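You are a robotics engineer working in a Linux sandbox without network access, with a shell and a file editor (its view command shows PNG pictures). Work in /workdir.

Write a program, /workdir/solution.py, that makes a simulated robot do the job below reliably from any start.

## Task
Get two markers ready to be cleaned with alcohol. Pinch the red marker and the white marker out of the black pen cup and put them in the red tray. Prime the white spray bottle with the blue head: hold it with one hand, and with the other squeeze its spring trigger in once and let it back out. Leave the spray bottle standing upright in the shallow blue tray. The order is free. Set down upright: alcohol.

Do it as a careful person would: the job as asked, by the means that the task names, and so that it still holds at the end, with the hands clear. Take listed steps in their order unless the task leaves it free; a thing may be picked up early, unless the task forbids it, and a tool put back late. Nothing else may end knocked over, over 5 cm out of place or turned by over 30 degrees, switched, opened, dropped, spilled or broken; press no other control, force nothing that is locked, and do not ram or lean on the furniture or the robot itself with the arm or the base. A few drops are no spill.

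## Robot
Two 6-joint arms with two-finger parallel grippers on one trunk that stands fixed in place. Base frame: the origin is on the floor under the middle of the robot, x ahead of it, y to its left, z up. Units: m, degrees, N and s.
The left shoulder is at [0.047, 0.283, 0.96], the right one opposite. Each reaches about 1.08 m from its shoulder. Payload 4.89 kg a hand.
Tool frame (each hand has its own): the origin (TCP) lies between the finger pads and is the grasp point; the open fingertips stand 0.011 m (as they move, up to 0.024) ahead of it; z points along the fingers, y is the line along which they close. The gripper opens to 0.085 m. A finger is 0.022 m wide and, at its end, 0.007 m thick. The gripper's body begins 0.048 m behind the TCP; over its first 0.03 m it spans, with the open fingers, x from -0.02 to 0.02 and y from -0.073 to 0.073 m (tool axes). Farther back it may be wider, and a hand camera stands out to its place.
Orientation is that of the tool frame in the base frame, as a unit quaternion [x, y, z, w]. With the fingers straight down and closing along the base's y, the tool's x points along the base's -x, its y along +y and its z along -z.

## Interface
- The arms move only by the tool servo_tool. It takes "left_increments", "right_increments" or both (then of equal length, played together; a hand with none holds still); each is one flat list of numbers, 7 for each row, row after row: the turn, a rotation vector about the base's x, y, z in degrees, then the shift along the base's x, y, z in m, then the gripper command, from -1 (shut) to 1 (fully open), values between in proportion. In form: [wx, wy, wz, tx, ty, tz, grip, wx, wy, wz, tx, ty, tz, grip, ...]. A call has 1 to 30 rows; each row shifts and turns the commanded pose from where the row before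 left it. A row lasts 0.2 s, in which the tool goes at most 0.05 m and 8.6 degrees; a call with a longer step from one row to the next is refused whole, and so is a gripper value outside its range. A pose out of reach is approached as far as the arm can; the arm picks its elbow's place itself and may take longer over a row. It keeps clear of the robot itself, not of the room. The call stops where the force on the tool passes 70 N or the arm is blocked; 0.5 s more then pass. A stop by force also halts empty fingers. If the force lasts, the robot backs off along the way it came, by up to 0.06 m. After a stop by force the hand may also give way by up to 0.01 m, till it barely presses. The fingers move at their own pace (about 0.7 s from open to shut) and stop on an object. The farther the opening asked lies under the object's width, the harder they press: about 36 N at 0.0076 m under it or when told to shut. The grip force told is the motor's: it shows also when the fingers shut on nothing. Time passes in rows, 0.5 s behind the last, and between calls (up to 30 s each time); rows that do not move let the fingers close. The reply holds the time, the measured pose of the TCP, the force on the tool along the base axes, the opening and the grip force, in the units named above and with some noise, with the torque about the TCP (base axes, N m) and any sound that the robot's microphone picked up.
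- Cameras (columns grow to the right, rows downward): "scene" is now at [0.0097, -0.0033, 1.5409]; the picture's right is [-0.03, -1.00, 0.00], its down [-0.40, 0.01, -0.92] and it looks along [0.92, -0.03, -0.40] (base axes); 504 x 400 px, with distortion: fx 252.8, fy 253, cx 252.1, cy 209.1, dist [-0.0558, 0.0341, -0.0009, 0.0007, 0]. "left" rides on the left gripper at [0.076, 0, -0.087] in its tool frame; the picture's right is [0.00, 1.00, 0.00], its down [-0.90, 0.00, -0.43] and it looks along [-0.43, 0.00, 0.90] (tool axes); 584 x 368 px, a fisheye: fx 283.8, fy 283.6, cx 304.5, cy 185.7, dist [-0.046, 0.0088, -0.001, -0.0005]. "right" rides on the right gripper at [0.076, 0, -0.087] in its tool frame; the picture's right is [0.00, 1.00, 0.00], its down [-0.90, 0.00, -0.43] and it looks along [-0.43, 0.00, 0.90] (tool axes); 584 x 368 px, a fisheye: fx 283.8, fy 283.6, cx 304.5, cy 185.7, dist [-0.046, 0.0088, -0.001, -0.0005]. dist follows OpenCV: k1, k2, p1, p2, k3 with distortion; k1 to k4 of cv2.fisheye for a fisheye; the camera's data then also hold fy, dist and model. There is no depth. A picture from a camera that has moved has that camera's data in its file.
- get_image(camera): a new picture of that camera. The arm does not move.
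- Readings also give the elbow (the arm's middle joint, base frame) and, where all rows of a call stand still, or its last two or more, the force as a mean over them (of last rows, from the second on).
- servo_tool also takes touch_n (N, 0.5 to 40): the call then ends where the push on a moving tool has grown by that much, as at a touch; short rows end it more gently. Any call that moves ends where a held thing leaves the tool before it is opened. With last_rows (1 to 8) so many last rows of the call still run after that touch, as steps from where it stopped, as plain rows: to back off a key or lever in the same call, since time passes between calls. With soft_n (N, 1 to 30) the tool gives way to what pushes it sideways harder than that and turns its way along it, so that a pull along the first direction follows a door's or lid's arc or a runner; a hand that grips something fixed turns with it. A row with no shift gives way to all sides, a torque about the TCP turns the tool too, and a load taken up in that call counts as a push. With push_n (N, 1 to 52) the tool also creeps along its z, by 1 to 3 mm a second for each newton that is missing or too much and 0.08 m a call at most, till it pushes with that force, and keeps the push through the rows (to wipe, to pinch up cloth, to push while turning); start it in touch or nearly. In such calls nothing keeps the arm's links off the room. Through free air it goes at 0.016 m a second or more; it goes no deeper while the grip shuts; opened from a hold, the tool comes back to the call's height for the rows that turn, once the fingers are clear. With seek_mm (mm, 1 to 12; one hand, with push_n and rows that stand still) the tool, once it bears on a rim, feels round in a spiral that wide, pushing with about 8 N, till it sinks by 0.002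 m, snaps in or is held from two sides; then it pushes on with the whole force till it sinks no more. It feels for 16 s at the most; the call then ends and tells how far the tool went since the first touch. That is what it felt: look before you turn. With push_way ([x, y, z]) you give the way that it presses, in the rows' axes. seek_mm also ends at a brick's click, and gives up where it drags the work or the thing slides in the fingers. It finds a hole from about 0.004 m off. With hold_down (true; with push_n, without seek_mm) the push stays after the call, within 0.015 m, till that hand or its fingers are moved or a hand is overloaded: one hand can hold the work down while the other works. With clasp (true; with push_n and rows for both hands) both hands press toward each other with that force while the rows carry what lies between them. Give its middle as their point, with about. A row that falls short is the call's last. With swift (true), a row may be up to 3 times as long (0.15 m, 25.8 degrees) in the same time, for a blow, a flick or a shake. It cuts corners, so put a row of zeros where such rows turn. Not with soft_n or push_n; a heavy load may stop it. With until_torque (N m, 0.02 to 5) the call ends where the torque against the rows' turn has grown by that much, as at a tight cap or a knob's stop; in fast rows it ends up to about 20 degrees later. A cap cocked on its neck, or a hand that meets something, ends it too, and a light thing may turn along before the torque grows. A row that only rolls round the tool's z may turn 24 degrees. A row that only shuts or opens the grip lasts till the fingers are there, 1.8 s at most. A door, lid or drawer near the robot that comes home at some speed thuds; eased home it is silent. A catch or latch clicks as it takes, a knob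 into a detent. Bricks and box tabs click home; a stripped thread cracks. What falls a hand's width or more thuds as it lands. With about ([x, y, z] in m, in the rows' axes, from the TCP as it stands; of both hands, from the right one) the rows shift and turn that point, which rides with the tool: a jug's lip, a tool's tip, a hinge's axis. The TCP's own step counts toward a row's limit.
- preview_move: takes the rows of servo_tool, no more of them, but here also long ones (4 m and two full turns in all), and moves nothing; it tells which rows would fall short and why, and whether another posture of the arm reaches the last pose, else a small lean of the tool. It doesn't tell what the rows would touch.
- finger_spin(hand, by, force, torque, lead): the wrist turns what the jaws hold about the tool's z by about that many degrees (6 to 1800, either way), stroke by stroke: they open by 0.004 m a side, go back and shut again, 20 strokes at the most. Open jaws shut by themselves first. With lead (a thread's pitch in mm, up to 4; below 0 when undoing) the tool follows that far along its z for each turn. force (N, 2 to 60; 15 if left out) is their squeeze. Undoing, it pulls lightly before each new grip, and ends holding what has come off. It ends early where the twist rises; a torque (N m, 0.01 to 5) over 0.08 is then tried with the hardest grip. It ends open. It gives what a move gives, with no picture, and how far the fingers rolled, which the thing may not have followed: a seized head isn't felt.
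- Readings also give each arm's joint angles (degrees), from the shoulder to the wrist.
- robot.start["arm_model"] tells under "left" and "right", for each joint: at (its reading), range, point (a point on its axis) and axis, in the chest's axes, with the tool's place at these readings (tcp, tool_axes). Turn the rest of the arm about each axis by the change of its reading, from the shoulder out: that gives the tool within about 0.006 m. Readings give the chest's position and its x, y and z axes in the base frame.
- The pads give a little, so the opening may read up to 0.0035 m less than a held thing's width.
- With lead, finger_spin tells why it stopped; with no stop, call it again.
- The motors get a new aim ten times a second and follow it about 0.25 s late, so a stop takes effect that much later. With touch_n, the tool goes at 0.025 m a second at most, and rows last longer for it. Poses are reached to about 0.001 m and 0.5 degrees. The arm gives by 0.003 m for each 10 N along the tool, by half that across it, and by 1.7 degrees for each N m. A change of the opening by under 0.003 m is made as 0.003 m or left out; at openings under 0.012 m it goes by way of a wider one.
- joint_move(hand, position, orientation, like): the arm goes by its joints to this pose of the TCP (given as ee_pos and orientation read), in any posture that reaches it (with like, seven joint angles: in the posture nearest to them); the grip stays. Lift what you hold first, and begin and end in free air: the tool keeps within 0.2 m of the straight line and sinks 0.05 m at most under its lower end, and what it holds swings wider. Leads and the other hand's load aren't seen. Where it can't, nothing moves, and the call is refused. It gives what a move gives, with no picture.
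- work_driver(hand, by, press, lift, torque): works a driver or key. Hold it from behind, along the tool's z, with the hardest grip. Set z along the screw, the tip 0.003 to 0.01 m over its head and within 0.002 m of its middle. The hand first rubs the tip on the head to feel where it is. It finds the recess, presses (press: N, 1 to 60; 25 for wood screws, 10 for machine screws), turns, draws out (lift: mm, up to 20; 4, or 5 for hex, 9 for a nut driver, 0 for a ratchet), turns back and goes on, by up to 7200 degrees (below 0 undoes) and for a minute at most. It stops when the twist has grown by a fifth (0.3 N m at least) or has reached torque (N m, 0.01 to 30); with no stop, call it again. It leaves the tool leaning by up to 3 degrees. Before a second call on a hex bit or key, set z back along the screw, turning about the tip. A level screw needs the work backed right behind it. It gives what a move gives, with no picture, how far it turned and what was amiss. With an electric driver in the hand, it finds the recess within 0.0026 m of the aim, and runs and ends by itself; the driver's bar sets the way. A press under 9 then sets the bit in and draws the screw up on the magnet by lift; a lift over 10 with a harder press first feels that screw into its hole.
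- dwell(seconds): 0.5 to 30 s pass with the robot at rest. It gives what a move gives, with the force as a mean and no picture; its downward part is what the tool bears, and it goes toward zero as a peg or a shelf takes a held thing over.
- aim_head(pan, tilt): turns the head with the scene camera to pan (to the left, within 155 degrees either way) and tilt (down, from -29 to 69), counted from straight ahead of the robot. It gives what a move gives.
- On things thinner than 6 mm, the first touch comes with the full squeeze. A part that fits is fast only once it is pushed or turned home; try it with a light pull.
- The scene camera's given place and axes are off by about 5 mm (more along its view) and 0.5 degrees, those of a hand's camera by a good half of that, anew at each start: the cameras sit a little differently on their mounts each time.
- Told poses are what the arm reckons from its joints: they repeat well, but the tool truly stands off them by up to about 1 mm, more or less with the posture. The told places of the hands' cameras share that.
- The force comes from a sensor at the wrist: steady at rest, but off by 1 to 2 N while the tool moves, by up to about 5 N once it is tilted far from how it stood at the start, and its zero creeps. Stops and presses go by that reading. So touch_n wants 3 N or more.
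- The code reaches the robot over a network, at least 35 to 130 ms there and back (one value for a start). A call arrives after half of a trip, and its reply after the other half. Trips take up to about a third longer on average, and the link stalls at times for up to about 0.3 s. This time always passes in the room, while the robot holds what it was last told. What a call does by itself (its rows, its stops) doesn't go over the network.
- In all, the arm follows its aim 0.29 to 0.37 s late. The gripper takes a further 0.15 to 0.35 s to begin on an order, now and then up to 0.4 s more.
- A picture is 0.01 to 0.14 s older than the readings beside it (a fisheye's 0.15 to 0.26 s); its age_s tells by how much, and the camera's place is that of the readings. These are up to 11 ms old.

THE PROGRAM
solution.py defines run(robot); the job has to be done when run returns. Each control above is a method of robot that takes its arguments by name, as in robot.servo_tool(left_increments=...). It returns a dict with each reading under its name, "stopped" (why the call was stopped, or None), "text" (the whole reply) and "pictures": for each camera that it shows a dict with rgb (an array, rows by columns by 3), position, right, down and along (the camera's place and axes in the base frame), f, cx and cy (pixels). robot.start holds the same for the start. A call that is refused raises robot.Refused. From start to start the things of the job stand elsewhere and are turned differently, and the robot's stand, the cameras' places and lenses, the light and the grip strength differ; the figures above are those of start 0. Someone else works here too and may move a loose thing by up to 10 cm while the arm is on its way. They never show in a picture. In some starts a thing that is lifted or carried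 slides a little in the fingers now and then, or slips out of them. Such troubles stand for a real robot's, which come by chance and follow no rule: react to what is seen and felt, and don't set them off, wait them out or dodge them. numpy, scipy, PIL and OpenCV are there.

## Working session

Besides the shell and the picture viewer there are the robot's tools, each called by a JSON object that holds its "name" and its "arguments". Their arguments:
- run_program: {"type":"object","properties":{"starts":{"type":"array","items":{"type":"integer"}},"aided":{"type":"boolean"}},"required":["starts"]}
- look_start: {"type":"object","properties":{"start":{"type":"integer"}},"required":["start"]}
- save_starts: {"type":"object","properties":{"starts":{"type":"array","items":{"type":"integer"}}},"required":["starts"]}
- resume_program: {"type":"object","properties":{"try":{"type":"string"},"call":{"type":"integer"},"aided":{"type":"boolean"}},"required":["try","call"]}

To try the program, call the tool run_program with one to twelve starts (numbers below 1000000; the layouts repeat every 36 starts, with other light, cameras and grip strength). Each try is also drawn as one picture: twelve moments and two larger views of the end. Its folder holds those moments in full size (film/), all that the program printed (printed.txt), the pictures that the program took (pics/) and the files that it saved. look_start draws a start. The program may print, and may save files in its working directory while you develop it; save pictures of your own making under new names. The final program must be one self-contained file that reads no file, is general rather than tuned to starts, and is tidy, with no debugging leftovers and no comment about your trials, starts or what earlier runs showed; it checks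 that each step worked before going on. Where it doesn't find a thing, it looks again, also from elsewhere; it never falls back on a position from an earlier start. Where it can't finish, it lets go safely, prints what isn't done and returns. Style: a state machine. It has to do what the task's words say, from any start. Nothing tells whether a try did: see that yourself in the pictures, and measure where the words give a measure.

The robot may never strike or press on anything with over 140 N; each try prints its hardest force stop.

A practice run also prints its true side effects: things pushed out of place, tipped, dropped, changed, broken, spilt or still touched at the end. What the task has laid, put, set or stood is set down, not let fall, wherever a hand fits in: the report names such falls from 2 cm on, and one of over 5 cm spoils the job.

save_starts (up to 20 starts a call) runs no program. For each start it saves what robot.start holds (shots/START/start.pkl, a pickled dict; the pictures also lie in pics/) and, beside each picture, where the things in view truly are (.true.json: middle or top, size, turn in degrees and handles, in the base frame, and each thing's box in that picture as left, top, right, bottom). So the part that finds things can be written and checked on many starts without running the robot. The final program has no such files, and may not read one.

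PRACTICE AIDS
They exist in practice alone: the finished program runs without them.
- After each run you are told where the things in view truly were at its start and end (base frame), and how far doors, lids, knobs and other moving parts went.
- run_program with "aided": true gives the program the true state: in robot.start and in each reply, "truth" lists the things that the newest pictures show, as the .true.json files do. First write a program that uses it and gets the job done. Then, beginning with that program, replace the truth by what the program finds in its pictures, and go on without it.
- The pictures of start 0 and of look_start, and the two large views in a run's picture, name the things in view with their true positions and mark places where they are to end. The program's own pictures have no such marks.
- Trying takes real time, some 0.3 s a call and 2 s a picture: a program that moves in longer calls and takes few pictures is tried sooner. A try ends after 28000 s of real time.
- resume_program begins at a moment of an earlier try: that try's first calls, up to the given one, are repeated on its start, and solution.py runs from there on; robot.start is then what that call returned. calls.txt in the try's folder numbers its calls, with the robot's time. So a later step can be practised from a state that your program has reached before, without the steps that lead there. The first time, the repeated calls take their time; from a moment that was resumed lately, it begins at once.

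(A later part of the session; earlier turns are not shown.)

```bash
cd /workdir && cat src/g_job.py
```

```text
# ---------------------------------------------------------------- the job

class State(Enum):
    SURVEY = auto()
    SEARCH = auto()
    MEASURE = auto()
    CHOOSE = auto()
    PINCH_MARKER = auto()
    LAY_MARKER = auto()
    TAKE_BOTTLE = auto()
    PRIME_BOTTLE = auto()
    STAND_BOTTLE = auto()
    PUT_ASIDE = auto()
    RECOVER = auto()
    FINISH = auto()
    DONE = auto()


MOST_SETBACKS, MOST_STEPS = 14, 220
SQUEEZE, SQUEEZED = 0.040, (0.044, 0.055)


class Job:
    """The state machine. Each state has a method of its name, which returns the next state."""

    def __init__(self, robot):
        self.world = World()
        self.driver = Driver(robot, self.world)
        self.eyes = Eyes(robot, self.world)
        self.front = robot.start["head pan, tilt"][0]
        self.grips, self.grip = all_grips(self.world), None
        self.set_down, self.primed = set(), False
        self.missed = []
        self.mapped = False

    def run(self):
        state, setbacks, steps = State.SEARCH, 0, 0
        while state is not State.DONE:
            steps += 1
            if setbacks > MOST_SETBACKS or steps > MOST_STEPS:
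                state = State.FINISH
            try:
                state = getattr(self, state.name.lower())()
            except Setback as setback:
                print(f"{state.name}: {setback}")
                state, setbacks = State.RECOVER, setbacks + 1
                self.world.unrest = min(0.3 * setbacks, 2.0)

    @property
    def wanted(self):
        """The things of the job, but for those that two whole searches have not found."""
        return [thing for thing in self.world.fixtures + self.world.markers if self.missed.count(thing) < 2]

    @property
    def missing(self):
        return [thing for thing in self.wanted if thing.pose is None]

    @property
    def waiting(self):
        """The markers that are still to be laid in the red tray."""
        return [marker for marker in self.world.markers if marker.measured and not self.delivered(marker, self.world.red_tray)]

    def choose(self):
        world = self.world
        if self.missing:
            return State.SEARCH
        if not all(thing.measured for thing in self.wanted):
            return State.MEASURE
        if self.waiting and world.cup.measured and world.red_tray.measured:
            return State.PINCH_MARKER
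        if world.bottle.measured and world.blue_tray.measured:
            if not (self.primed and self.delivered(world.bottle, world.blue_tray)):
                return State.TAKE_BOTTLE
        return State.FINISH

    def delivered(self, thing, tray):
        """Whether the thing was set down by hand and is seen to rest in the tray, the bottle upright."""
        return (thing in self.set_down and thing.measured and np.all(tray.surrounds(placed(thing.pose, thing.shape.load[:, :3])))
                and (thing.upright or thing is not self.world.bottle))

    # Looking

    @property
    def holder(self):
        return next((arm for arm in self.world.arms if arm.held), None)

    def park_others(self, arm=None):
        for other in self.world.arms:
            if other is not arm and not other.held:
                self.driver.park(other)

    def glance(self, turn=0.0):
        self.driver.aim_head(self.front + turn)
        return self.eyes.shoot("scene")

    def inspect(self, target, distance, elevation, subjects=(), count=3):
        """Pictures of a place, taken by a hand camera from different sides."""
        arms, pictures = self.world.arms, []
        for _ in range(count):
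            sights = [unit(target - picture.position) for picture in pictures]
            arm, joints = plan_view(self.world, arms, target, distance, elevation, subjects, sights)
            arms = [arm]
            self.park_others(arm)
            self.driver.set_width(arm, OPEN)
            self.driver.travel(arm, joints)
            pictures.append(self.eyes.shoot(arm.name))
        return pictures

    def confirm(self, thing, picture):
        if self.eyes.has_moved(thing, [picture], 0.012):
            self.world.mistrust(thing)
            raise Setback(f"the {thing.name} is not where it was")

    def survey(self):
        """Checks from the head that nothing has been moved, and places anew what has."""
        self.park_others()
        pictures = [self.glance()]
        for thing in self.world.things([self.holder and self.holder.held]):
            if thing in self.world.fixtures:
                if thing.doubt < ROUGH and self.eyes.has_moved(thing, pictures, 0.04):
                    self.world.mistrust(thing)
                if thing.doubt == ROUGH:
                    self.eyes.locate(thing, pictures)
        return State.PUT_ASIDE if self.holder else State.CHOOSE

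    def search(self):
        """Looks for what is missing: from the head, then with a hand camera from high over the desk."""
        world = self.world
        self.park_others()
        for turns in ((25, 0, -25), (-65, -45), (45, 65)):
            if missing := [thing for thing in self.missing if thing in world.fixtures]:
                pictures = [self.glance(turn) for turn in turns]
                if not self.mapped:
                    self.eyes.map_desk(pictures)
                    self.mapped = True
                for thing in missing:
                    self.eyes.locate(thing, pictures)
        for marker in world.markers:
            if marker in self.missing and not marker.misses and world.cup.pose is not None:
                marker.pose, marker.doubt = shifted(world.cup.pose, MARKER_HALF * UP), ROUGH
        turn, reach = combinations([0, 28, -28], [0.7, 0.95])
        places = reach[:, None] * way(self.front + turn) + DESK * UP
        if last_seen := [thing.misses[0] for thing in self.missing if thing.misses]:
            places = places[np.argsort(cdist(places, last_seen).min(axis=1))]
        for place in places:
            if self.missing:
                pictures = self.inspect(place, 0.45, 65, count=1)
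                for thing in self.missing:
                    self.eyes.locate(thing, pictures)
        if missing := self.missing:
            self.missed += missing
            for thing in missing:
                thing.misses = []
            raise Setback("nowhere to be seen: " + ", ".join(f"the {thing.name}" for thing in missing))
        return State.CHOOSE

    def measure(self):
        """Measures the first thing whose pose is in doubt, and the markers beside it."""
        world = self.world
        thing = next(thing for thing in self.wanted if not thing.measured)
        place, tall = world.floor(thing.middle), thing.middle[2] > DESK + 0.04
        markers = [marker for marker in world.things() if marker in world.markers and np.linalg.norm(world.floor(marker.place) - place) < 0.06]
        pictures = self.inspect(place + 0.11 * tall * UP, 0.27, 35 if tall else 60, [thing, *markers])
        for subject in [thing, *markers]:
            if not subject.measured:
                self.eyes.measure(subject, pictures)
        if thing.measured and np.linalg.norm(world.floor(thing.middle) - place) > 0.06:
            thing.doubt = SLIGHT
        elif not thing.measured:
            thing.misses.append(world.floor(thing.place))
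            thing.pose = None
            raise Setback(f"the {thing.name} is not where it should be")
        return State.CHOOSE

    # Carrying

    def first_route(self, poses):
        """The number of the first of these tool poses to which the held thing can be carried, and the legs that lead there."""
        arm = self.holder
        upright = arm.held is self.world.bottle and arm.held.pose[2, 2] > 0.9
        for number, pose in enumerate(poses):
            for level in (True,) if upright else (True, False):
                if legs := self.world.route(arm, arm.inverse(pose, arm.flipped), level):
                    return number, legs
        raise Setback(f"there is no way to carry the {arm.held.name}")

    def carry_in_view(self, legs=None, earlier=()):
        """Carries the held thing along the legs, if any, and returns a picture of it from the other hand."""
        arm, viewer = self.holder, self.world.other(self.holder)
        legs = legs or [np.array([arm.joints] * 2)]
        target = placed(arm.forward(legs[-1][-1]), arm.load[:, :3]).mean(axis=0)
        elevation = 25 if arm.held is self.world.bottle else 45
        sights = [unit(target - picture.position) for picture in earlier]
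        try:
            _, joints = plan_view(self.world, [viewer], target, 0.3, elevation, [arm.held], sights, legs)
        except Setback:
            joints = REST[viewer.flipped]
        self.driver.set_width(viewer, OPEN)
        self.driver.travel(viewer, joints)
        self.driver.follow(arm, legs)
        return self.eyes.shoot(viewer.name)

    def has_slid(self, side_view):
        """Whether the held thing has slid in the fingers. A view from another side makes sure, and tells how it sits."""
        arm = self.holder
        pictures = [side_view, self.eyes.shoot(arm.name)]
        if self.eyes.find_slid(arm, pictures) is None:
            return False
        pose = self.eyes.find_slid(arm, pictures + [self.carry_in_view(earlier=[side_view])])
        if pose is None:
            return False
        arm.held.pose, arm.hold = pose, np.linalg.inv(arm.pose) @ pose
        if arm.held is self.world.bottle:
            self.grip = self.grip.slid()
        return True

    def let_down(self, pose, tray=None):
        """Lowers the held thing till it is borne, at about this pose of the tool, lets go and draws the hand clear."""
        driver, arm = self.driver, self.holder
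        thing = arm.held
        early = driver.feel(arm, shifted(pose, 0.012 * UP), TOUCH)
        if early and tray:
            self.world.mistrust(tray)
            raise Setback(f"the {thing.name} touched something above the floor of the {tray.name}")
        if not early and not driver.feel(arm, shifted(pose, -0.015 * UP), TOUCH, step=0.002):
            raise Setback(f"the {thing.name} did not touch down")
        driver.straight(arm, shifted(arm.pose, 0.0007 * UP))
        self.set_down.add(thing)
        if thing is self.world.bottle:
            self.leave_bottle(arm)
        else:
            driver.release(arm, PINCH_RELEASE)
            driver.straight(arm, shifted(arm.pose, LAY_HOVER * UP))

    def leave_bottle(self, arm):
        """Opens the hand and draws it back. Where the bottle has slid, the fingers first come out from under its head."""
        driver = self.driver
        excess = arm.pose[2, 3] - self.world.floor(arm.held.place)[2] - max(self.grip.first_pose[2, 3], BELOW_TRIGGER)
        if excess > 0.004 and arm.width < 2 * NECK_RADIUS + 0.006:
            driver.release(arm, NARROW)
            driver.feel(arm, shifted(arm.pose, -excess * UP), TOUCH)
        driver.release(arm, self.grip.opening)
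        driver.straight(arm, backed(arm.pose, GRIP_RUN), 0.3)

    def put_aside(self):
        """Puts the held thing on bare desk, where it can be taken anew."""
        world, arm = self.world, self.holder
        self.has_slid(self.carry_in_view())
        self.park_others()
        if arm.held is world.bottle:
            feet = plan_regrip(world, self.grip, self.remaining_costs())
            poses, hover = [foot @ self.grip.pose for foot in itertools.islice(feet, 8)], GRIP_LIFT
        else:
            poses, hover = [lay.pose for lay in itertools.islice(plan_lay_aside(world, arm), 4)], LAY_HOVER
        number, legs = self.first_route(shifted(pose, hover * UP) for pose in poses)
        self.driver.follow(arm, legs)
        self.let_down(poses[number])
        return State.SURVEY

    # The markers

    def pinch_marker(self):
        world, driver, waiting = self.world, self.driver, self.waiting
        plans = [(plan, marker) for marker in waiting if (plan := plan_pinch(world, marker))]
        if not plans:
            for marker in waiting:
                self.set_down.add(marker)
                marker.doubt = SLIGHT
            raise Setback("there is no way to pinch a marker")
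        (_, arm, flipped, pose, lift), marker = min(plans, key=lambda pair: pair[0].cost)
        self.park_others(arm)
        driver.set_width(arm, PINCH_OPEN)
        driver.travel(arm, arm.inverse(backed(pose, PINCH_RUN), flipped))
        self.confirm(marker, self.eyes.shoot(arm.name))
        hold = np.linalg.inv(pose) @ marker.pose
        self.take(arm, marker, pose, 2 * MARKER_RADIUS, hold)
        for other in waiting:
            other.doubt = SLIGHT * (other is not marker)
        driver.straight(arm, shifted(arm.pose, lift))
        return State.LAY_MARKER

    def take(self, arm, thing, pose, width, hold):
        self.set_down.discard(thing)
        if self.driver.feel(arm, pose):
            self.world.mistrust(thing)
            raise Setback(f"the hand bumped into something at the {thing.name}")
        self.driver.grasp(arm, thing, width, hold)

    def lay_marker(self):
        world, arm = self.world, self.holder
        lay = plan_lay(world, arm, arm.flipped, arm.held, arm.hold, world.red_tray.pose)
        if not lay:
            raise Setback("there is no way to lay the marker in the tray")
        picture = self.carry_in_view(self.first_route([shifted(lay.pose, LAY_HOVER * UP)])[1])
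        if self.has_slid(picture):
            return State.LAY_MARKER
        self.confirm(world.red_tray, picture)
        self.let_down(lay.pose, world.red_tray)
        return State.SURVEY

    # The bottle

    def remaining_costs(self):
        """For each grip, what the rest of the job costs once the bottle is held with it, without a new grip."""
        spots = tray_spots(self.world) if self.world.blue_tray.measured else None
        return {grip: grip.cost + (plan_stand(self.world, grip, spots)[0] if spots else 0)
                if self.primed or grip.frees_trigger else np.inf for grip in self.grips}

    def take_bottle(self):
        world, driver, bottle = self.world, self.driver, self.world.bottle
        rest = self.remaining_costs()
        regrip, lying = min(*rest.values(), 100) + REGRIP_COST, not bottle.upright
        costs = [2 * grip_cost(world, grip, bottle.pose[None])[0]
                 + min(rest[grip] + 100 * lying, regrip + grip.cost + 1.5 * (not grip.frees_trigger and not self.primed))
                 for grip in self.grips] + world.whim(len(self.grips))
        if not np.isfinite(costs.min()):
            world.mistrust(bottle)
            raise Setback("there is no way to grip the bottle")
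        grip = self.grip = self.grips[costs.argmin()]
        arm, pose = grip.arm, bottle.pose @ grip.pose
        self.park_others(arm)
        driver.set_width(arm, grip.opening)
        driver.travel(arm, arm.inverse(backed(pose, GRIP_RUN), grip.flipped))
        self.confirm(bottle, self.eyes.shoot(arm.name))
        self.take(arm, bottle, pose, grip.width, np.linalg.inv(grip.pose))
        driver.straight(arm, shifted(arm.pose, GRIP_LIFT * UP))
        if lying or not (self.primed or grip.frees_trigger):
            return State.PUT_ASIDE
        return State.STAND_BOTTLE if self.primed else State.PRIME_BOTTLE

    def prime_bottle(self):
        world, driver, bottle = self.world, self.driver, self.world.bottle
        holder, presser = self.holder, world.other(self.holder)
        driver.travel(presser, REST[True])
        driver.set_width(presser, OPEN)
        plans = list(itertools.islice(plan_priming(world, self.grip), 6))
        number, legs = self.first_route(foot @ self.grip.pose for foot, _ in plans)
        reach = plans[number][1]
        driver.follow(holder, legs)
        waiting = presser.inverse(bottle.pose @ backed(reach, TRIGGER_RUN), True)
        driver.travel(presser, waiting)
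        if self.has_slid(self.eyes.shoot(presser.name)):
            return State.PRIME_BOTTLE if self.grip.frees_trigger else State.PUT_ASIDE
        driver.travel(presser, waiting)
        if driver.feel(presser, bottle.pose @ reach, TOUCH):
            raise Setback("the hand bumped into the bottle")
        try:
            driver.set_width(presser, SQUEEZE)
        finally:
            width = presser.width
            self.primed = SQUEEZED[0] < width < SQUEEZED[1]
            driver.set_width(presser, OPEN)
        driver.straight(presser, backed(presser.pose, TRIGGER_RUN), 0.3)
        if not self.primed:
            raise Setback(f"the trigger did not go in: the fingers shut at {width:.3f} m")
        driver.park(presser)
        return State.STAND_BOTTLE

    def stand_bottle(self):
        world = self.world
        cost, foot = plan_stand(world, self.grip, tray_spots(world))
        if foot is None or cost + self.grip.cost > min(self.remaining_costs().values()) + REGRIP_COST + 1:
            return State.PUT_ASIDE
        picture = self.carry_in_view(self.first_route([shifted(foot, TRAY_HOVER * UP) @ self.grip.pose])[1])
        if self.has_slid(picture):
            return State.STAND_BOTTLE
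        self.confirm(world.blue_tray, picture)
        self.let_down(foot @ self.grip.pose, world.blue_tray)
        return State.SURVEY

    # What goes wrong, and the end

    def recover(self):
        for arm in sorted(self.world.arms, key=lambda arm: bool(arm.held)):
            self.driver.back_out(arm)
        return State.SURVEY

    def finish(self):
        """Lets go of what is still held, parks the arms, and tells what is done."""
        world = self.world
        for _ in range(2):
            if self.holder:
                with suppress(Setback):
                    self.put_aside()
        for arm in world.arms:
            with suppress(Setback):
                if arm.held:
                    self.driver.feel(arm, shifted(arm.pose, (DESK - 0.02 - arm.held.lowest) * UP), TOUCH)
                    self.driver.release(arm, min(arm.width + 0.02, OPEN))
                    self.driver.back_out(arm)
                self.driver.park(arm)
        undone = [f"the {marker.name} is not in the red tray" for marker in world.markers
                  if not self.delivered(marker, world.red_tray)]
        undone += ["the spray bottle is not primed"] * (not self.primed)
        undone += ["the spray bottle does not stand in the blue tray"] * (not self.delivered(world.bottle, world.blue_tray))
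        print("Not done: " + "; ".join(undone) + "." if undone else
              "Both markers lie in the red tray, and the primed spray bottle stands in the blue tray.")
        return State.DONE


def run(robot):
    Job(robot).run()
```

```bash
cd /workdir && cat src/a_head.py src/b_arm.py
```

```text
"""Lays the red and the white marker in the red tray, primes the spray bottle and stands it in the blue tray.

The head camera finds the things roughly; the hand cameras measure them by fitting their outlines. Every move is
planned on a model of the arms and of what stands on the desk. The job itself is the state machine in Job.
Units are m, degrees and N; a pose is a 4 x 4 matrix in the base frame.
"""
import copy
import itertools
from collections import namedtuple
from contextlib import suppress
from enum import Enum, auto
from functools import cached_property

import cv2
import numpy as np
from scipy import ndimage, optimize
from scipy.spatial.distance import cdist
from scipy.spatial.transform import Rotation, Slerp

DESK = 1.05
UP = np.array([0.0, 0.0, 1.0])


class Setback(Exception):
    """A step did not work out; the job takes stock and goes on."""


# ---------------------------------------------------------------- geometry

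def unit(vector):
    return vector / np.maximum(np.linalg.norm(vector, axis=-1, keepdims=True), 1e-12)


def dot(a, b):
    return np.sum(a * b, axis=-1)


def triple(x, y, z):
    return np.stack(np.broadcast_arrays(x, y, z), axis=-1).astype(float)


def way(heading, pitch=0.0):
    """The direction with this heading that points down by pitch."""
    heading, pitch = np.radians(heading), np.radians(pitch)
    return triple(np.cos(heading) * np.cos(pitch), np.sin(heading) * np.cos(pitch), -np.sin(pitch))


def heading_of(vector):
    return np.degrees(np.arctan2(vector[..., 1], vector[..., 0]))


def frame(origin, x, z):
    origin, x, z = np.broadcast_arrays(origin, x, z)
    pose = np.zeros(origin.shape[:-1] + (4, 4))
    pose[..., :3, :] = np.stack([x, np.cross(z, x), z, origin], axis=-1)
    pose[..., 3, 3] = 1.0
    return pose


def standing(origin, yaw=0.0):
    return frame(origin, way(yaw), UP)


def aimed(origin, heading, pitch, camera_up):
    """A tool pose whose fingers close along a level line."""
    return frame(origin, way(heading, pitch - 90.0) * (1 if camera_up else -1), way(heading, pitch))


def twist(steps):
    """Poses for rows of a shift and a rotation vector."""
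    axes = Rotation.from_rotvec(steps[..., 3:], degrees=True).as_matrix()
    return frame(steps[..., :3], axes[..., 0], axes[..., 2])


def shifted(pose, shift):
    return frame(pose[..., :3, 3] + shift, pose[..., :3, 0], pose[..., :3, 2])


def backed(pose, distance):
    return shifted(pose, -distance * pose[..., :3, 2])


def placed(pose, points):
    return points @ np.swapaxes(pose[..., :3, :3], -1, -2) + pose[..., None, :3, 3]


def turn_between(a, b):
    return Rotation.from_matrix(b[..., :3, :3] @ np.swapaxes(a[..., :3, :3], -1, -2)).as_rotvec(degrees=True)


def apart(a, b):
    """The distance and the angle between two poses."""
    return np.linalg.norm(b[..., :3, 3] - a[..., :3, 3], axis=-1), np.linalg.norm(turn_between(a, b), axis=-1)


def line(a, b, spacing=0.012):
    """Poses on the straight way from a to b."""
    distance, angle = apart(a, b)
    share = np.linspace(0, 1, int(max(distance / spacing, angle / 4)) + 2)[:, None]
    axes = Rotation.from_rotvec(share * turn_between(a, b), degrees=True).as_matrix() @ a[:3, :3]
    return frame(a[:3, 3] + share * (b[:3, 3] - a[:3, 3]), axes[:, :, 0], axes[:, :, 2])


def combinations(*values):
    return [grid.ravel() for grid in np.meshgrid(*values, indexing="ij")]


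def balls(xs, ys, zs, radius):
    return np.column_stack(combinations(xs, ys, zs, [radius]))


def rim_distance(points, half, corner):
    """Signed distance, seen from above, from a rounded rectangle about the origin."""
    over = np.abs(points[..., :2]) - np.asarray(half) + corner
    return np.linalg.norm(np.maximum(over, 0), axis=-1) + np.minimum(over.max(axis=-1), 0) - corner


def ring(half, corner, z, x=0.0):
    """Points round a level rounded rectangle."""
    out = way(np.arange(9, 360, 18.0))
    return corner * out + np.sign(out) * [half[0] - corner, half[1] - corner, 0] + [x, 0, z]


# ---------------------------------------------------------------- the things

Prism = namedtuple("Prism", "half corner low high x wall", defaults=(0.0, None))
Part = namedtuple("Part", "colour corners probes")


class Shape:
    """Prisms to keep clear of, convex parts that show in one colour, and balls that stand for it in the hand."""

    def __init__(self, prisms, parts=(), load=None):
        self.prisms, self.parts, self.load = prisms, parts, load
        self.corners = np.vstack([ring(p.half, p.corner, z, p.x) for p in prisms for z in (p.low, p.high)])

    def offset(self, a, b):
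        """How far the shape stands out of one of these poses when it takes the other."""
        return cdist(placed(a, self.corners), placed(b, self.corners)).min(axis=1).max()


def rod(radius, low, high, wall=None):
    return Prism((radius, radius), radius, low, high, wall=wall)


def turned(*profile):
    """The corners of a round part, from pairs of radius and height."""
    return np.vstack([ring((radius, radius), radius, z) for radius, z in profile])


def boxed(half, corner, *profile):
    """The corners of a part with a rounded rectangle for a plan, from pairs of inset and height."""
    return np.vstack([ring(np.subtract(half, inset), max(corner - inset, 0.002), z) for inset, z in profile])


def slab(outline, half_width):
    return np.array([(x, y, z) for x, z in outline for y in (-half_width, half_width)])


def marker_shape(colour):
    return Shape([rod(MARKER_RADIUS, -MARKER_HALF, MARKER_HALF)],
                 [Part(colour, turned((0.0064, -MARKER_HALF), (0.0064, MARKER_HALF)), 72)],
                 balls([0], [0], np.linspace(-0.069, 0.069, 24), MARKER_RADIUS))


def tray_shape(colour, half, height):
    return Shape([Prism(half, TRAY_CORNER, 0, height, wall=TRAY_WALL)],
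                 [Part(colour, boxed(half, TRAY_CORNER, (0.003, 0), (0, height)), 64)])


MARKER_RADIUS, MARKER_HALF = 0.007, 0.075
CUP_RADIUS, CUP_HEIGHT = 0.045, 0.095
BODY_HALF, BODY_CORNER, NECK_RADIUS = (0.033, 0.025), 0.007, 0.015
FIGURE_RADIUS, FIGURE_HEIGHT = 0.017, 0.052
RED_HALF, BLUE_HALF = (0.100, 0.065), (0.120, 0.070)
TRAY_CORNER, TRAY_WALL, TRAY_FLOOR = 0.018, 0.004, 0.004

# A marker's origin is its middle and its z runs along it. The other things have theirs in the middle of the foot.
CUP = Shape([rod(CUP_RADIUS, 0, CUP_HEIGHT, wall=0.004)],
            [Part("black", turned((CUP_RADIUS, 0), (CUP_RADIUS, CUP_HEIGHT)), 48)])
FIGURE = Shape([rod(FIGURE_RADIUS, 0, FIGURE_HEIGHT)],
               [Part("grey", turned((0.017, 0), (0.017, 0.005), (0.009, 0.015)), 24),
                Part("grey", turned((0.0135, 0.035), (0.0135, 0.048)), 16)])
TRUNK = Shape([Prism((0.14, 0.14), 0.08, 0, 1.65)])
# The bottle's x runs toward the nozzle.
BOTTLE = Shape([Prism(BODY_HALF, BODY_CORNER, 0, 0.103), rod(NECK_RADIUS, 0.1, 0.18),
                Prism((0.050, 0.012), 0.002, 0.179, 0.212, 0.009), Prism((0.011, 0.012), 0.002, 0.168, 0.18, -0.029),
                Prism((0.006, 0.007), 0.002, 0.142, 0.186, 0.041)],
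               [Part("blue", slab([(-0.033, 0.200), (-0.024, 0.209), (0.042, 0.212), (0.045, 0.209), (0.045, 0.190),
                                   (0.012, 0.181), (-0.017, 0.179), (-0.038, 0.179)], 0.012), 48),
                Part("blue", slab([(-0.040, 0.170), (-0.037, 0.168), (-0.017, 0.179), (-0.033, 0.200)], 0.012), 12),
                Part("white", boxed(BODY_HALF, BODY_CORNER, (0.003, 0), (0, 0.005), (0, 0.09), (0.006, 0.102)), 32),
                Part("white", turned((NECK_RADIUS, 0.124), (NECK_RADIUS, 0.167)), 12)],
               np.vstack([balls([-0.022, 0, 0.022], [-0.014, 0.014], [0.012, 0.04, 0.065, 0.09], 0.013),
                          balls([0], [0], [0.125, 0.155], 0.018), balls([0.041], [0], [0.15, 0.17], 0.008),
                          balls([-0.022, 0, 0.022, 0.042], [0], [0.196], 0.018)]))
# The bottle may lie on either side, on its back or on its nozzle.
BOTTLE_LYING = [frame(triple(0, 0, BODY_HALF[1]), way(side), way(0)) for side in (90, -90)]
BOTTLE_LYING += [frame(triple(0, 0, BODY_HALF[0]), way(0, side - rise), way(0, -rise)) for side, rise in ((-90, 2.4), (90, 7.4))]


class Thing:
    """A thing on the desk. Its pose is None while it is not found, and its doubt tells how far off that may be."""

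    def __init__(self, name, shape, pose=None, doubt=0.0):
        self.name, self.shape, self.pose, self.doubt = name, shape, pose, doubt
        self.misses = []

    @property
    def measured(self):
        return self.pose is not None and not self.doubt

    @property
    def place(self):
        return self.pose[:3, 3]

    @property
    def middle(self):
        return np.mean(self.bounds(), axis=0)

    @property
    def upright(self):
        return self.pose[2, 2] > 0.99

    @property
    def lowest(self):
        return self.bounds()[0][2] + self.doubt

    def local(self, points):
        return (points - self.place) @ self.pose[:3, :3]

    def bounds(self):
        corners = placed(self.pose, self.shape.corners)
        return corners.min(axis=0) - self.doubt, corners.max(axis=0) + self.doubt

    def surrounds(self, points):
        """Which points lie, seen from above, within the rim of this tray or cup."""
        return self.pose is not None and rim_distance(self.local(points), *self.shape.prisms[0][:2]) < 0

    def distance(self, points):
        points = self.local(points)
        nearest = np.inf
        for prism in self.shape.prisms:
            side = rim_distance(points - [prism.x, 0, 0], prism.half, prism.corner)
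            if prism.wall:
                side = np.abs(side + prism.wall / 2) - prism.wall / 2
            end = np.maximum(prism.low - points[..., 2], points[..., 2] - prism.high)
            outside = np.hypot(np.maximum(side, 0), np.maximum(end, 0))
            nearest = np.minimum(nearest, outside + np.minimum(np.maximum(side, end), 0))
        return nearest - self.doubt


class Desk:
    """A map of the desk: its edge, the bare wood, and the rest of its top, where low clutter may lie."""
    CELL, CLUTTER = 0.01, 0.025
    CORNER = np.array([-0.5, -1.6])
    POINTS = triple(*np.meshgrid(CORNER[0] + CELL * np.arange(210), CORNER[1] + CELL * np.arange(320),
                                 indexing="ij"), DESK)

    def __init__(self, top, bare):
        self.beyond = self.CELL * (ndimage.distance_transform_edt(~top) - ndimage.distance_transform_edt(top))
        self.room = self.CELL * ndimage.distance_transform_edt(bare)
        self.clutter = self.CLUTTER * ndimage.binary_dilation(~bare & (self.beyond < -0.02), iterations=4)

    def read(self, layer, points):
        cell = np.rint((points[..., :2] - self.CORNER) / self.CELL).astype(int)
        return layer[np.clip(cell[..., 0], 0, layer.shape[0] - 1), np.clip(cell[..., 1], 0, layer.shape[1] - 1)]

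    def distance(self, points, wary=False):
        beyond, above = self.read(self.beyond, points), points[..., 2] - DESK - wary * self.read(self.clutter, points)
        return np.where(beyond > 0, np.hypot(beyond, np.maximum(above, 0)), above)


# ---------------------------------------------------------------- the arms

OPEN = 0.085
MOUNT = np.array([0.06, 0.42, 0.96])
UPPER_ARM, FOREARM, SIDE_STEP, WRIST, HAND = 0.425, 0.392, 0.134, 0.100, 0.242
JOINT_RANGE = np.array([[-120, 120], [-60, 100], [10, 155], [-62, 268], [-155, 155], [-171, 171]], float)
WRIST_LOCK = 12.0
CAMERA_AT, CAMERA_TILT = np.array([0.076, 0.0, -0.087]), 25.5
HEAD_HEIGHT = 1.53
PAD_BALLS, INNER_BALLS = 30, 18

# An arm has two postures. With the wrist flipped, the hand lies level close over the desk, its camera on top.
REST = {False: np.array([-15.0, -10, 45, 35, 90, 0]), True: np.array([-15.0, -10, 60, -40, -90, 0])}
GATE = {False: np.array([-35.0, -10, 60, 0, 25, 0]), True: np.array([-35.0, -10, 60, 0, -25, 0])}


def fingertip(width):
    """How far the fingertips stand ahead of the TCP at this opening."""
    return np.sqrt(0.0571 ** 2 - (width / 2 - 0.005) ** 2) - 0.032


def hand_balls(width):
    """Balls that fill the hand, in the tool frame: fingers, palm, camera and barrel."""
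    tip, sides = fingertip(width), np.array([-1, 1])
    knuckle = np.array([0.050 + 0.13 * width, -0.068 - 0.2 * width])
    links = np.linspace([width / 2 + 0.013, tip - 0.045], knuckle, 4)
    return np.vstack([balls([-0.007, 0, 0.007], sides * (width / 2 + 0.004), tip - np.linspace(0.004, 0.034, 5), 0.004),
                      *[balls([-0.009, 0.009], sides * y, [z], 0.011) for y, z in links],
                      balls([0], [-0.03, 0, 0.03], [-0.068, -0.092], 0.020),
                      [[0.082, 0, -0.102, 0.023], [0.052, 0, -0.117, 0.014]],
                      balls([0], [0], np.linspace(-0.262, -0.128, 6), 0.044)])


def strain(joints):
    """A cost that grows toward a stretched elbow, a locked wrist and the ends of the joints' ranges."""
    room = np.minimum(joints - JOINT_RANGE[:, 0], JOINT_RANGE[:, 1] - joints)
    room = np.concatenate([room, np.abs(joints[..., 4:5]) - WRIST_LOCK], axis=-1)
    return np.nan_to_num(np.sum(np.maximum(1 - room / 20, 0) ** 2, axis=-1), nan=np.inf)


class Cloud:
    """An obstacle made of balls."""

    def __init__(self, centres, radii):
        self.centres, self.radii = centres, radii

    def bounds(self):
        return (self.centres - self.radii[:, None]).min(axis=0), (self.centres + self.radii[:, None]).max(axis=0)

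    def distance(self, points):
        return (cdist(points, self.centres) - self.radii).min(axis=1)


class Arm:
    """The model and the last readings of one arm. The right arm is the mirror image of the left."""

    def __init__(self, name):
        self.name = name
        self.mirror = np.array([1.0, 1.0 if name == "left" else -1.0, 1.0])
        self.mount = MOUNT * self.mirror
        self.joints = self.pose = self.width = self.squeeze = self.force = None
        self.asked_width = OPEN
        self.held = self.held_width = None
        self.hold = self.slide_way = None  # How the held thing sits, and which way it may slide, in the tool frame.

    def update(self, reply):
        reading = {key[len(self.name) + 1:]: value for key, value in reply.items() if key.startswith(self.name)}
        axes = Rotation.from_quat(reading["orientation"]).as_matrix()
        self.pose = frame(np.array(reading["ee_pos"]), axes[:, 0], axes[:, 2])
        self.joints = np.delete(reading["joint angles"], 2)
        self.width, self.squeeze = reading["grip_width"], reading["grip_force"]
        self.force = np.array(reading.get("mean force", reading["wrist_force"]))
        if self.held:
            self.held.pose = self.pose @ self.hold

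    @property
    def flipped(self):
        return bool(self.joints[4] < 0)

    @property
    def load(self):
        return load_balls(self.held.shape, self.hold) if self.held else None

    def chain(self, joints):
        """The tool pose, and the links as (from, to, radius, number of balls), for rows of joint angles."""
        swing, lean, bend, tip, side, roll = np.moveaxis(np.asarray(joints, float), -1, 0)
        across = way(90 - swing)
        upper, fore, link, down = (way(-swing, angle) for angle in
                                   (lean - 90, lean + bend - 90, lean + bend - tip, lean + bend - tip + 90))
        side, roll = np.radians(side)[..., None], np.radians(roll)[..., None]
        z = np.sin(side) * down - np.cos(side) * across
        x = np.sin(roll) * np.cross(z, link) - np.cos(roll) * link
        elbow = MOUNT + UPPER_ARM * upper
        end = elbow + FOREARM * fore
        wrist = end - SIDE_STEP * across
        links = [(MOUNT + 0.12 * upper - 0.138 * across, elbow - 0.138 * across, 0.056, 7),
                 (elbow - 0.155 * across, elbow - 0.01 * across, 0.062, 4),
                 (elbow - 0.007 * across, end - 0.007 * across, 0.046, 10),
                 (end + 0.012 * across, wrist, 0.047, 5),
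                 (wrist - 0.02 * link, wrist + WRIST * link, 0.047, 4)]
        tool = frame((wrist + WRIST * link + HAND * z) * self.mirror, x * self.mirror, z * self.mirror)
        return tool, [(a * self.mirror, b * self.mirror, radius, count) for a, b, radius, count in links]

    def forward(self, joints):
        return self.chain(joints)[0]

    def inverse(self, pose, flipped):
        """The joint angles for tool poses in this posture; NaN where there are none."""
        x, z, origin = (pose[..., :3, column] * self.mirror for column in (0, 2, 3))
        centre = origin - HAND * z - MOUNT
        sign = -1 if flipped else 1
        with np.errstate(invalid="ignore"):
            heading = heading_of(centre) + np.degrees(np.arcsin(SIDE_STEP / np.hypot(centre[..., 0], centre[..., 1])))
            ahead, across = way(heading), way(heading + 90)
            side = sign * np.arccos(np.clip(-dot(z, across), -1, 1))
            slope = np.degrees(np.arctan2(sign * dot(z, ahead), sign * z[..., 2])) - 180
            link = way(heading, slope)
            wrist = centre - WRIST * link
            out, up = dot(wrist, ahead), wrist[..., 2]
            bend = np.arccos((out ** 2 + up ** 2 - UPPER_ARM ** 2 - FOREARM ** 2) / (2 * UPPER_ARM * FOREARM))
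            lean = np.arctan2(out, up) - np.arctan2(FOREARM * np.sin(bend), UPPER_ARM + FOREARM * np.cos(bend))
            tip = (np.degrees(lean + bend) - slope + 77) % 360 - 77
            roll = np.arctan2(dot(x, np.cross(z, link)), -dot(x, link))
            joints = np.stack([-heading, np.degrees(lean), np.degrees(bend), tip, np.degrees(side), np.degrees(roll)], -1)
            good = np.all((joints > JOINT_RANGE[:, 0]) & (joints < JOINT_RANGE[:, 1]), axis=-1)
            good &= np.abs(joints[..., 4]) > WRIST_LOCK
        return np.where(good[..., None], joints, np.nan)

    def body(self, joints, width, load=None):
        """Centres and radii of the balls that fill the links, the hand and its load, and how many are the links'."""
        tool, links = self.chain(joints)
        hand = hand_balls(width) if load is None else np.vstack([hand_balls(width), load])
        centres = [np.linspace(a, b, count, axis=-2) for a, b, _, count in links]
        radii = np.concatenate([np.full(count, radius) for _, _, radius, count in links])
        return np.concatenate(centres + [placed(tool, hand[:, :3])], axis=-2), np.append(radii, hand[:, 3]), len(radii)

    def cloud(self, joints=None, width=None, load=None):
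        """The room that the arm takes up, as it stands or at rows of joint angles."""
        joints = np.atleast_2d(self.joints if joints is None else joints)
        centres, radii, _ = self.body(joints, self.width if width is None else width, load)
        return Cloud(centres.reshape(-1, 3), np.tile(radii, len(joints)))


def load_balls(shape, hold):
    return np.column_stack([placed(hold, shape.load[:, :3]), shape.load[:, 3]])
```

```bash
cd /workdir && cat src/c_world.py src/e_drive.py
```

```text
# ---------------------------------------------------------------- clearance and routes

FAR = 0.06
ROUGH, SLIGHT = 0.035, 0.005
SAG = 0.025  # A load may slide down in the fingers, so it is carried that much higher over other things.
FIGURES = Shape([Prism(BLUE_HALF, TRAY_CORNER, 0, FIGURE_HEIGHT)])
JOINT_WEIGHTS = np.array([2, 2, 2, 1, 1, 0.5])
SWERVES, RISES = list(itertools.product((0, 0.08, 0.18, -0.1), (0, -0.12, 0.12))), (0, 0.025, 0.045, 0.08, 0.13, 0.19)


class World:
    """What is known of the arms, the desk and the things on it."""

    def __init__(self):
        self.arms = [Arm("left"), Arm("right")]
        self.desk = Desk(Desk.POINTS[..., 0] > 0.45, np.zeros(Desk.POINTS.shape[:2], bool))
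        self.trunk = Thing("trunk", TRUNK, standing(np.array([-0.03, 0, 0])))
        self.bottle = Thing("spray bottle", BOTTLE)
        self.cup = Thing("pen cup", CUP)
        self.red_tray = Thing("red tray", tray_shape("red", RED_HALF, 0.035))
        self.blue_tray = Thing("blue tray", tray_shape("teal", BLUE_HALF, 0.025))
        self.markers = [Thing("white marker", marker_shape("white")), Thing("red marker", marker_shape("scarlet"))]
        self.fixtures = [self.bottle, self.red_tray, self.cup, self.blue_tray]
        self.figures = []
        self.random, self.unrest = np.random.default_rng(0), 0.0

    def other(self, arm):
        return self.arms[arm is self.arms[0]]

    def floor(self, points):
        """The points, moved down to the floor of a tray or the cup, or else to the desk."""
        raised = False
        for vessel in (self.red_tray, self.blue_tray, self.cup):
            raised = raised | vessel.surrounds(points)
        return triple(points[..., 0], points[..., 1], DESK + TRAY_FLOOR * raised)

    def things(self, without=()):
        """The things whose places are known. Till the blue tray is measured, its figures count as one block."""
        tray = self.blue_tray
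        things = [*self.fixtures, *self.markers]
        if tray.measured:
            things += self.figures
        elif tray not in without:
            things.append(Thing("figures", FIGURES, tray.pose, tray.doubt))
        return [thing for thing in things if thing.pose is not None and thing not in without]

    def measured(self, without):
        return [thing for thing in self.things([without]) if thing.measured]

    def mistrust(self, thing):
        """Takes a thing, and what lies in it, to be only roughly where it was."""
        held = [arm.held for arm in self.arms]
        for other in self.things(held):
            if other is thing or thing.shape.prisms[0].wall and thing.surrounds(other.place):
                other.doubt = ROUGH

    def whim(self, count):
        """Chance costs. They grow with the setbacks, so that a plan which has failed is not made again."""
        return self.unrest * self.random.random(count)

    def clearance(self, arm, joints, width=None, load=None, without=(), partner=None, sag=0.0):
        """The least gap, up to FAR, round the arm for each row of joint angles; -inf for a row out of reach.

        Unless partner tells where the other arm is, it counts as parked if its hand is empty.
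        """
        joints = np.atleast_2d(joints)
        gaps = np.full(len(joints), -np.inf)
        valid = ~np.isnan(joints[:, 0])
        if not valid.any():
            return gaps
        centres, radii, links = arm.body(joints[valid], arm.width if width is None else width, load)
        gap = np.minimum(FAR, self.desk.distance(centres, wary=radii > 0.015) - radii - 0.01 * (radii > 0.045))
        hand, inner = slice(links + PAD_BALLS, None), slice(INNER_BALLS)
        own = np.linalg.norm(centres[:, hand, None] - centres[:, None, inner], axis=-1)
        gap[:, 0] = np.minimum(gap[:, 0], np.min(own - radii[hand, None] - radii[inner], axis=(1, 2)) + 0.01)
        if load is not None and sag:
            centres = np.concatenate([centres, centres[:, -len(load):] - sag * UP], axis=1)
            radii, gap = np.append(radii, load[:, 3]), np.hstack([gap, gap[:, -len(load):]])
        other = self.other(arm)
        partner = partner or other.cloud(None if other.held else REST[other.flipped])
        for obstacle in self.things([*without, arm.held]) + [self.trunk, partner]:
            low, high = obstacle.bounds()
            reach = (radii + FAR)[:, None]
            near = np.all((centres > low - reach) & (centres < high + reach), axis=-1)
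            if near.any():
                gap[near] = np.minimum(gap[near], obstacle.distance(centres[near]) - radii[near.nonzero()[1]])
        gaps[valid] = gap.min(axis=1)
        return gaps

    def sweep(self, arm, flipped, start, goal, **how):
        """The gaps along a straight move of the tool; -inf if the arm cannot follow it."""
        joints = arm.inverse(line(start, goal), flipped)
        if not np.all(np.abs(np.diff(joints, axis=0)) < 25):
            return np.array([-np.inf])
        return self.clearance(arm, joints, **how)

    def route(self, arm, goal, level=False):
        """Legs (rows of joint angles) that lead the arm to the goal in its present posture, or None.

        The legs run straight in the joints; level legs run straight in the room, so that a load stays upright.
        A load is carried low and away from the desk's edge, as far as that can be done.
        """
        if np.isnan(goal[0]):
            return None
        start, flipped, margin = arm.joints, arm.flipped, 0.02 if arm.held else 0.03
        how = dict(load=arm.load, partner=self.other(arm).cloud(), sag=SAG)
        ends = [arm.forward(start), arm.forward(goal)]
        end_gaps = self.clearance(arm, [start, goal], **how)
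        if end_gaps[1] < -0.002:
            return None
        stops = [[start], [goal]]
        for pose, other, found in zip(ends, ends[::-1], stops):
            back, onward = (unit((place - pose[:3, 3]) * [1, 1, 0]) for place in (arm.mount, other[:3, 3]))
            steps = [reach * back + side * np.cross(UP, back) for reach, side in SWERVES] + [0.06 * onward, 0.11 * onward]
            joints = arm.inverse(shifted(pose, np.array([rise * UP + step for rise in RISES for step in steps][1:])), flipped)
            found.extend(joints[self.clearance(arm, joints, **how) > margin])
        chains = [[start, a, b, b, goal] for a, b in itertools.product(*stops)]
        if not level:
            chains += [[start, a, REST[flipped], b, goal] for a, b in itertools.product(stops[0][::5], stops[1][::5])]
        steps = np.linalg.norm(np.diff(chains, axis=1) * JOINT_WEIGHTS, axis=2)
        places = arm.forward(np.array(chains)[:, 1:-1])[..., :3, 3]
        risk = places[..., 2] + np.maximum(self.desk.read(self.desk.beyond, places) + 0.15, 0)
        costs = steps.sum(axis=1) + 5 * np.count_nonzero(steps, axis=1) + bool(arm.held) * risk @ [1000, 500, 500]
        legs = {}

        def leg(a, b):
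            key = (a.tobytes(), b.tobytes())
            if key not in legs:
                if level:
                    joints = np.vstack([a, arm.inverse(line(arm.forward(a), arm.forward(b), 0.02), flipped)[1:]])
                else:
                    joints = np.linspace(a, b, int(np.abs((b - a) * JOINT_WEIGHTS).max() / 3) + 2)
                legs[key] = None
                if np.all(np.abs(np.diff(joints, axis=0)) < 25):
                    poses = arm.forward(joints)
                    needed = margin
                    for pose, gap in zip(ends, end_gaps):
                        distance, angle = apart(pose[None], poses)
                        needed = np.minimum(needed, gap - 0.003 + 0.05 * np.maximum(distance + angle / 500 - 0.03, 0))
                    if all(np.all(self.clearance(arm, joints[part], **how) >= needed[part])
                           for part in (slice(2, None, 5), slice(None))):
                        legs[key] = joints
            return legs[key]

        for number in np.argsort(costs):
            pairs = [(a, b) for a, b in itertools.pairwise(chains[number]) if a is not b]
            if len(legs) > 500:
                break
            if all(leg(a, b) is not None for a, b in pairs[:1] + pairs[:0:-1]):
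                return [leg(a, b) for a, b in pairs]
        return None


# ---------------------------------------------------------------- moving

ROW_SHIFT, ROW_TURN, ROWS_A_CALL = 0.035, 7.0, 30
TOUCH, BUMP = 4.0, 8.0


class Driver:
    """Moves the arms and the head, keeps the readings up to date, and raises a Setback where a move fails."""

    def __init__(self, robot, world):
        self.robot, self.world = robot, world
        self.note(robot.start)
        for arm in world.arms:
            arm.asked_width = arm.width

    def note(self, reply):
        for arm in self.world.arms:
            arm.update(reply)

    def call(self, control, **arguments):
        """Returns why the call was stopped, if it was."""
        try:
            reply = control(**arguments)
        except self.robot.Refused as refusal:
            raise Setback(f"a call was refused: {refusal}") from None
        self.note(reply)
        if "held thing left" in reply["text"]:
            self.note(self.robot.dwell(seconds=1.5))  # The fingers may still catch it by a narrower part.
        for arm in self.world.arms:
            thing = arm.held
            if thing and arm.width < 0.3 * arm.held_width:
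                arm.held = None
                thing.pose, thing.doubt = shifted(thing.pose, (DESK - thing.lowest) * UP), ROUGH
                raise Setback(f"the {thing.name} slipped out of the {arm.name} hand")
            if thing and arm.width < arm.held_width - 0.008:
                arm.held_width = arm.width
                raise Setback(f"the {thing.name} has slid far in the {arm.name} hand")
        return reply["stopped"]

    def servo(self, arm, poses, **options):
        poses = np.concatenate([arm.pose[None], poses])
        rows = np.column_stack([turn_between(poses[:-1], poses[1:]), np.diff(poses[:, :3, 3], axis=0),
                                np.full(len(poses) - 1, np.clip(2 * arm.asked_width / OPEN - 1, -1, 1))])
        return self.call(self.robot.servo_tool, **{f"{arm.name}_increments": rows.ravel().tolist()}, **options)

    def glide(self, arm, poses, speed=1.0, joints=None):
        """Goes through the poses, easing in and out."""
        distance, angle = apart(poses[:-1], poses[1:])
        if joints is not None:
            angle = np.maximum(angle, np.abs(np.diff(joints, axis=0)).max(axis=1))
        marks = np.append(0, np.cumsum(np.maximum(distance / ROW_SHIFT, angle / ROW_TURN) + 1e-6)) / speed
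        count = int(marks[-1]) + 4
        pace = np.clip(np.minimum(np.arange(count), np.arange(count)[::-1]) + 1, 0, 3)
        stops = np.minimum(marks[-1] * np.cumsum(np.append(pace, 0)) / pace.sum(), marks[-1])
        axes = Slerp(marks, Rotation.from_matrix(poses[:, :3, :3]))(stops).as_matrix()
        origins = np.column_stack([np.interp(stops, marks, values) for values in poses[:, :3, 3].T])
        rows = frame(origins, axes[:, :, 0], axes[:, :, 2])
        for part in np.array_split(rows, -(-len(rows) // ROWS_A_CALL)):
            stopped = self.servo(arm, part)
            distance, angle = apart(arm.pose, part[-1])
            if stopped or distance > 0.008 or angle > 4:
                raise Setback(f"the {arm.name} arm did not arrive: {stopped or 'it fell short'}")

    def straight(self, arm, pose, speed=0.4):
        self.glide(arm, np.array([arm.pose, pose]), speed)

    def follow(self, arm, legs):
        if legs is None:
            raise Setback(f"there is no clear way for the {arm.name} arm")
        for joints in legs:
            if np.abs(joints[-1] - joints[0]).max() > 0.05:
                self.glide(arm, arm.forward(joints), 0.65 if arm.held else 1.0, joints)

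    def travel(self, arm, joints):
        """Goes to these joint angles round what is in the way, flipping the wrist on the way if they ask for it."""
        flipped = bool(joints[4] < 0)
        if np.isnan(joints[0]):
            raise Setback(f"a pose is out of the {arm.name} arm's reach")
        if flipped != arm.flipped:
            self.travel(arm, GATE[arm.flipped])
            gate = arm.forward(GATE[flipped])
            self.call(self.robot.joint_move, hand=arm.name, position=gate[:3, 3].tolist(),
                      orientation=Rotation.from_matrix(gate[:3, :3]).as_quat().tolist(),
                      like=np.insert(GATE[flipped], 2, 0).tolist())
            if flipped != arm.flipped:
                raise Setback(f"the {arm.name} wrist did not flip")
        if not (legs := self.world.route(arm, joints)):
            self.back_out(arm)
        self.follow(arm, legs or self.world.route(arm, joints))

    def feel(self, arm, pose, force=BUMP, step=0.005):
        """Goes slowly and straight to the pose; tells whether the hand or its load touched something on the way."""
        poses = line(arm.pose, pose, max(step, apart(arm.pose, pose)[0] / (ROWS_A_CALL - 3)))
        return self.servo(arm, np.concatenate([poses[1:], poses[-1:]]), touch_n=force) is not None

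    def back_out(self, arm):
        """Draws a hand that is close to something back or up, whichever leads into the clear."""
        if self.world.clearance(arm, arm.joints, load=arm.load)[0] < 0.035:
            goals = [shifted(arm.pose, 0.06 * UP)] + [backed(arm.pose, GRIP_RUN)] * (not arm.held)
            gaps = [self.world.sweep(arm, arm.flipped, arm.pose, goal, load=arm.load) for goal in goals]
            self.feel(arm, goals[np.argmax([gap.mean() + gap.min() for gap in gaps])])

    def park(self, arm):
        if np.abs(arm.joints - REST[arm.flipped]).max() > 3:
            self.travel(arm, REST[arm.flipped])

    def set_width(self, arm, width):
        """Moves the fingers and waits till they are there."""
        if abs(width - arm.asked_width) > 0.002:
            arm.asked_width = width
            self.servo(arm, np.array([arm.pose] * 7))

    def grasp(self, arm, thing, width, hold):
        """Shuts the fingers on a thing of this width, or opens them again if they do not find it."""
        before = arm.asked_width
        self.set_width(arm, 0.0)
        found = arm.width
        if not width - 0.005 < found < width + 0.004:
            self.set_width(arm, before)
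            self.world.mistrust(thing)
            raise Setback(f"the fingers shut at {found:.3f} m, which is not the {thing.name}")
        arm.held, arm.hold, arm.held_width = thing, hold, found
        arm.slide_way = unit(-arm.pose[2, :3] * [1, 0, 1])

    def release(self, arm, width):
        if arm.held:
            arm.held.doubt, arm.held = SLIGHT, None
        self.set_width(arm, width)

    def aim_head(self, pan):
        self.call(self.robot.aim_head, pan=float(pan), tilt=35.0)
```

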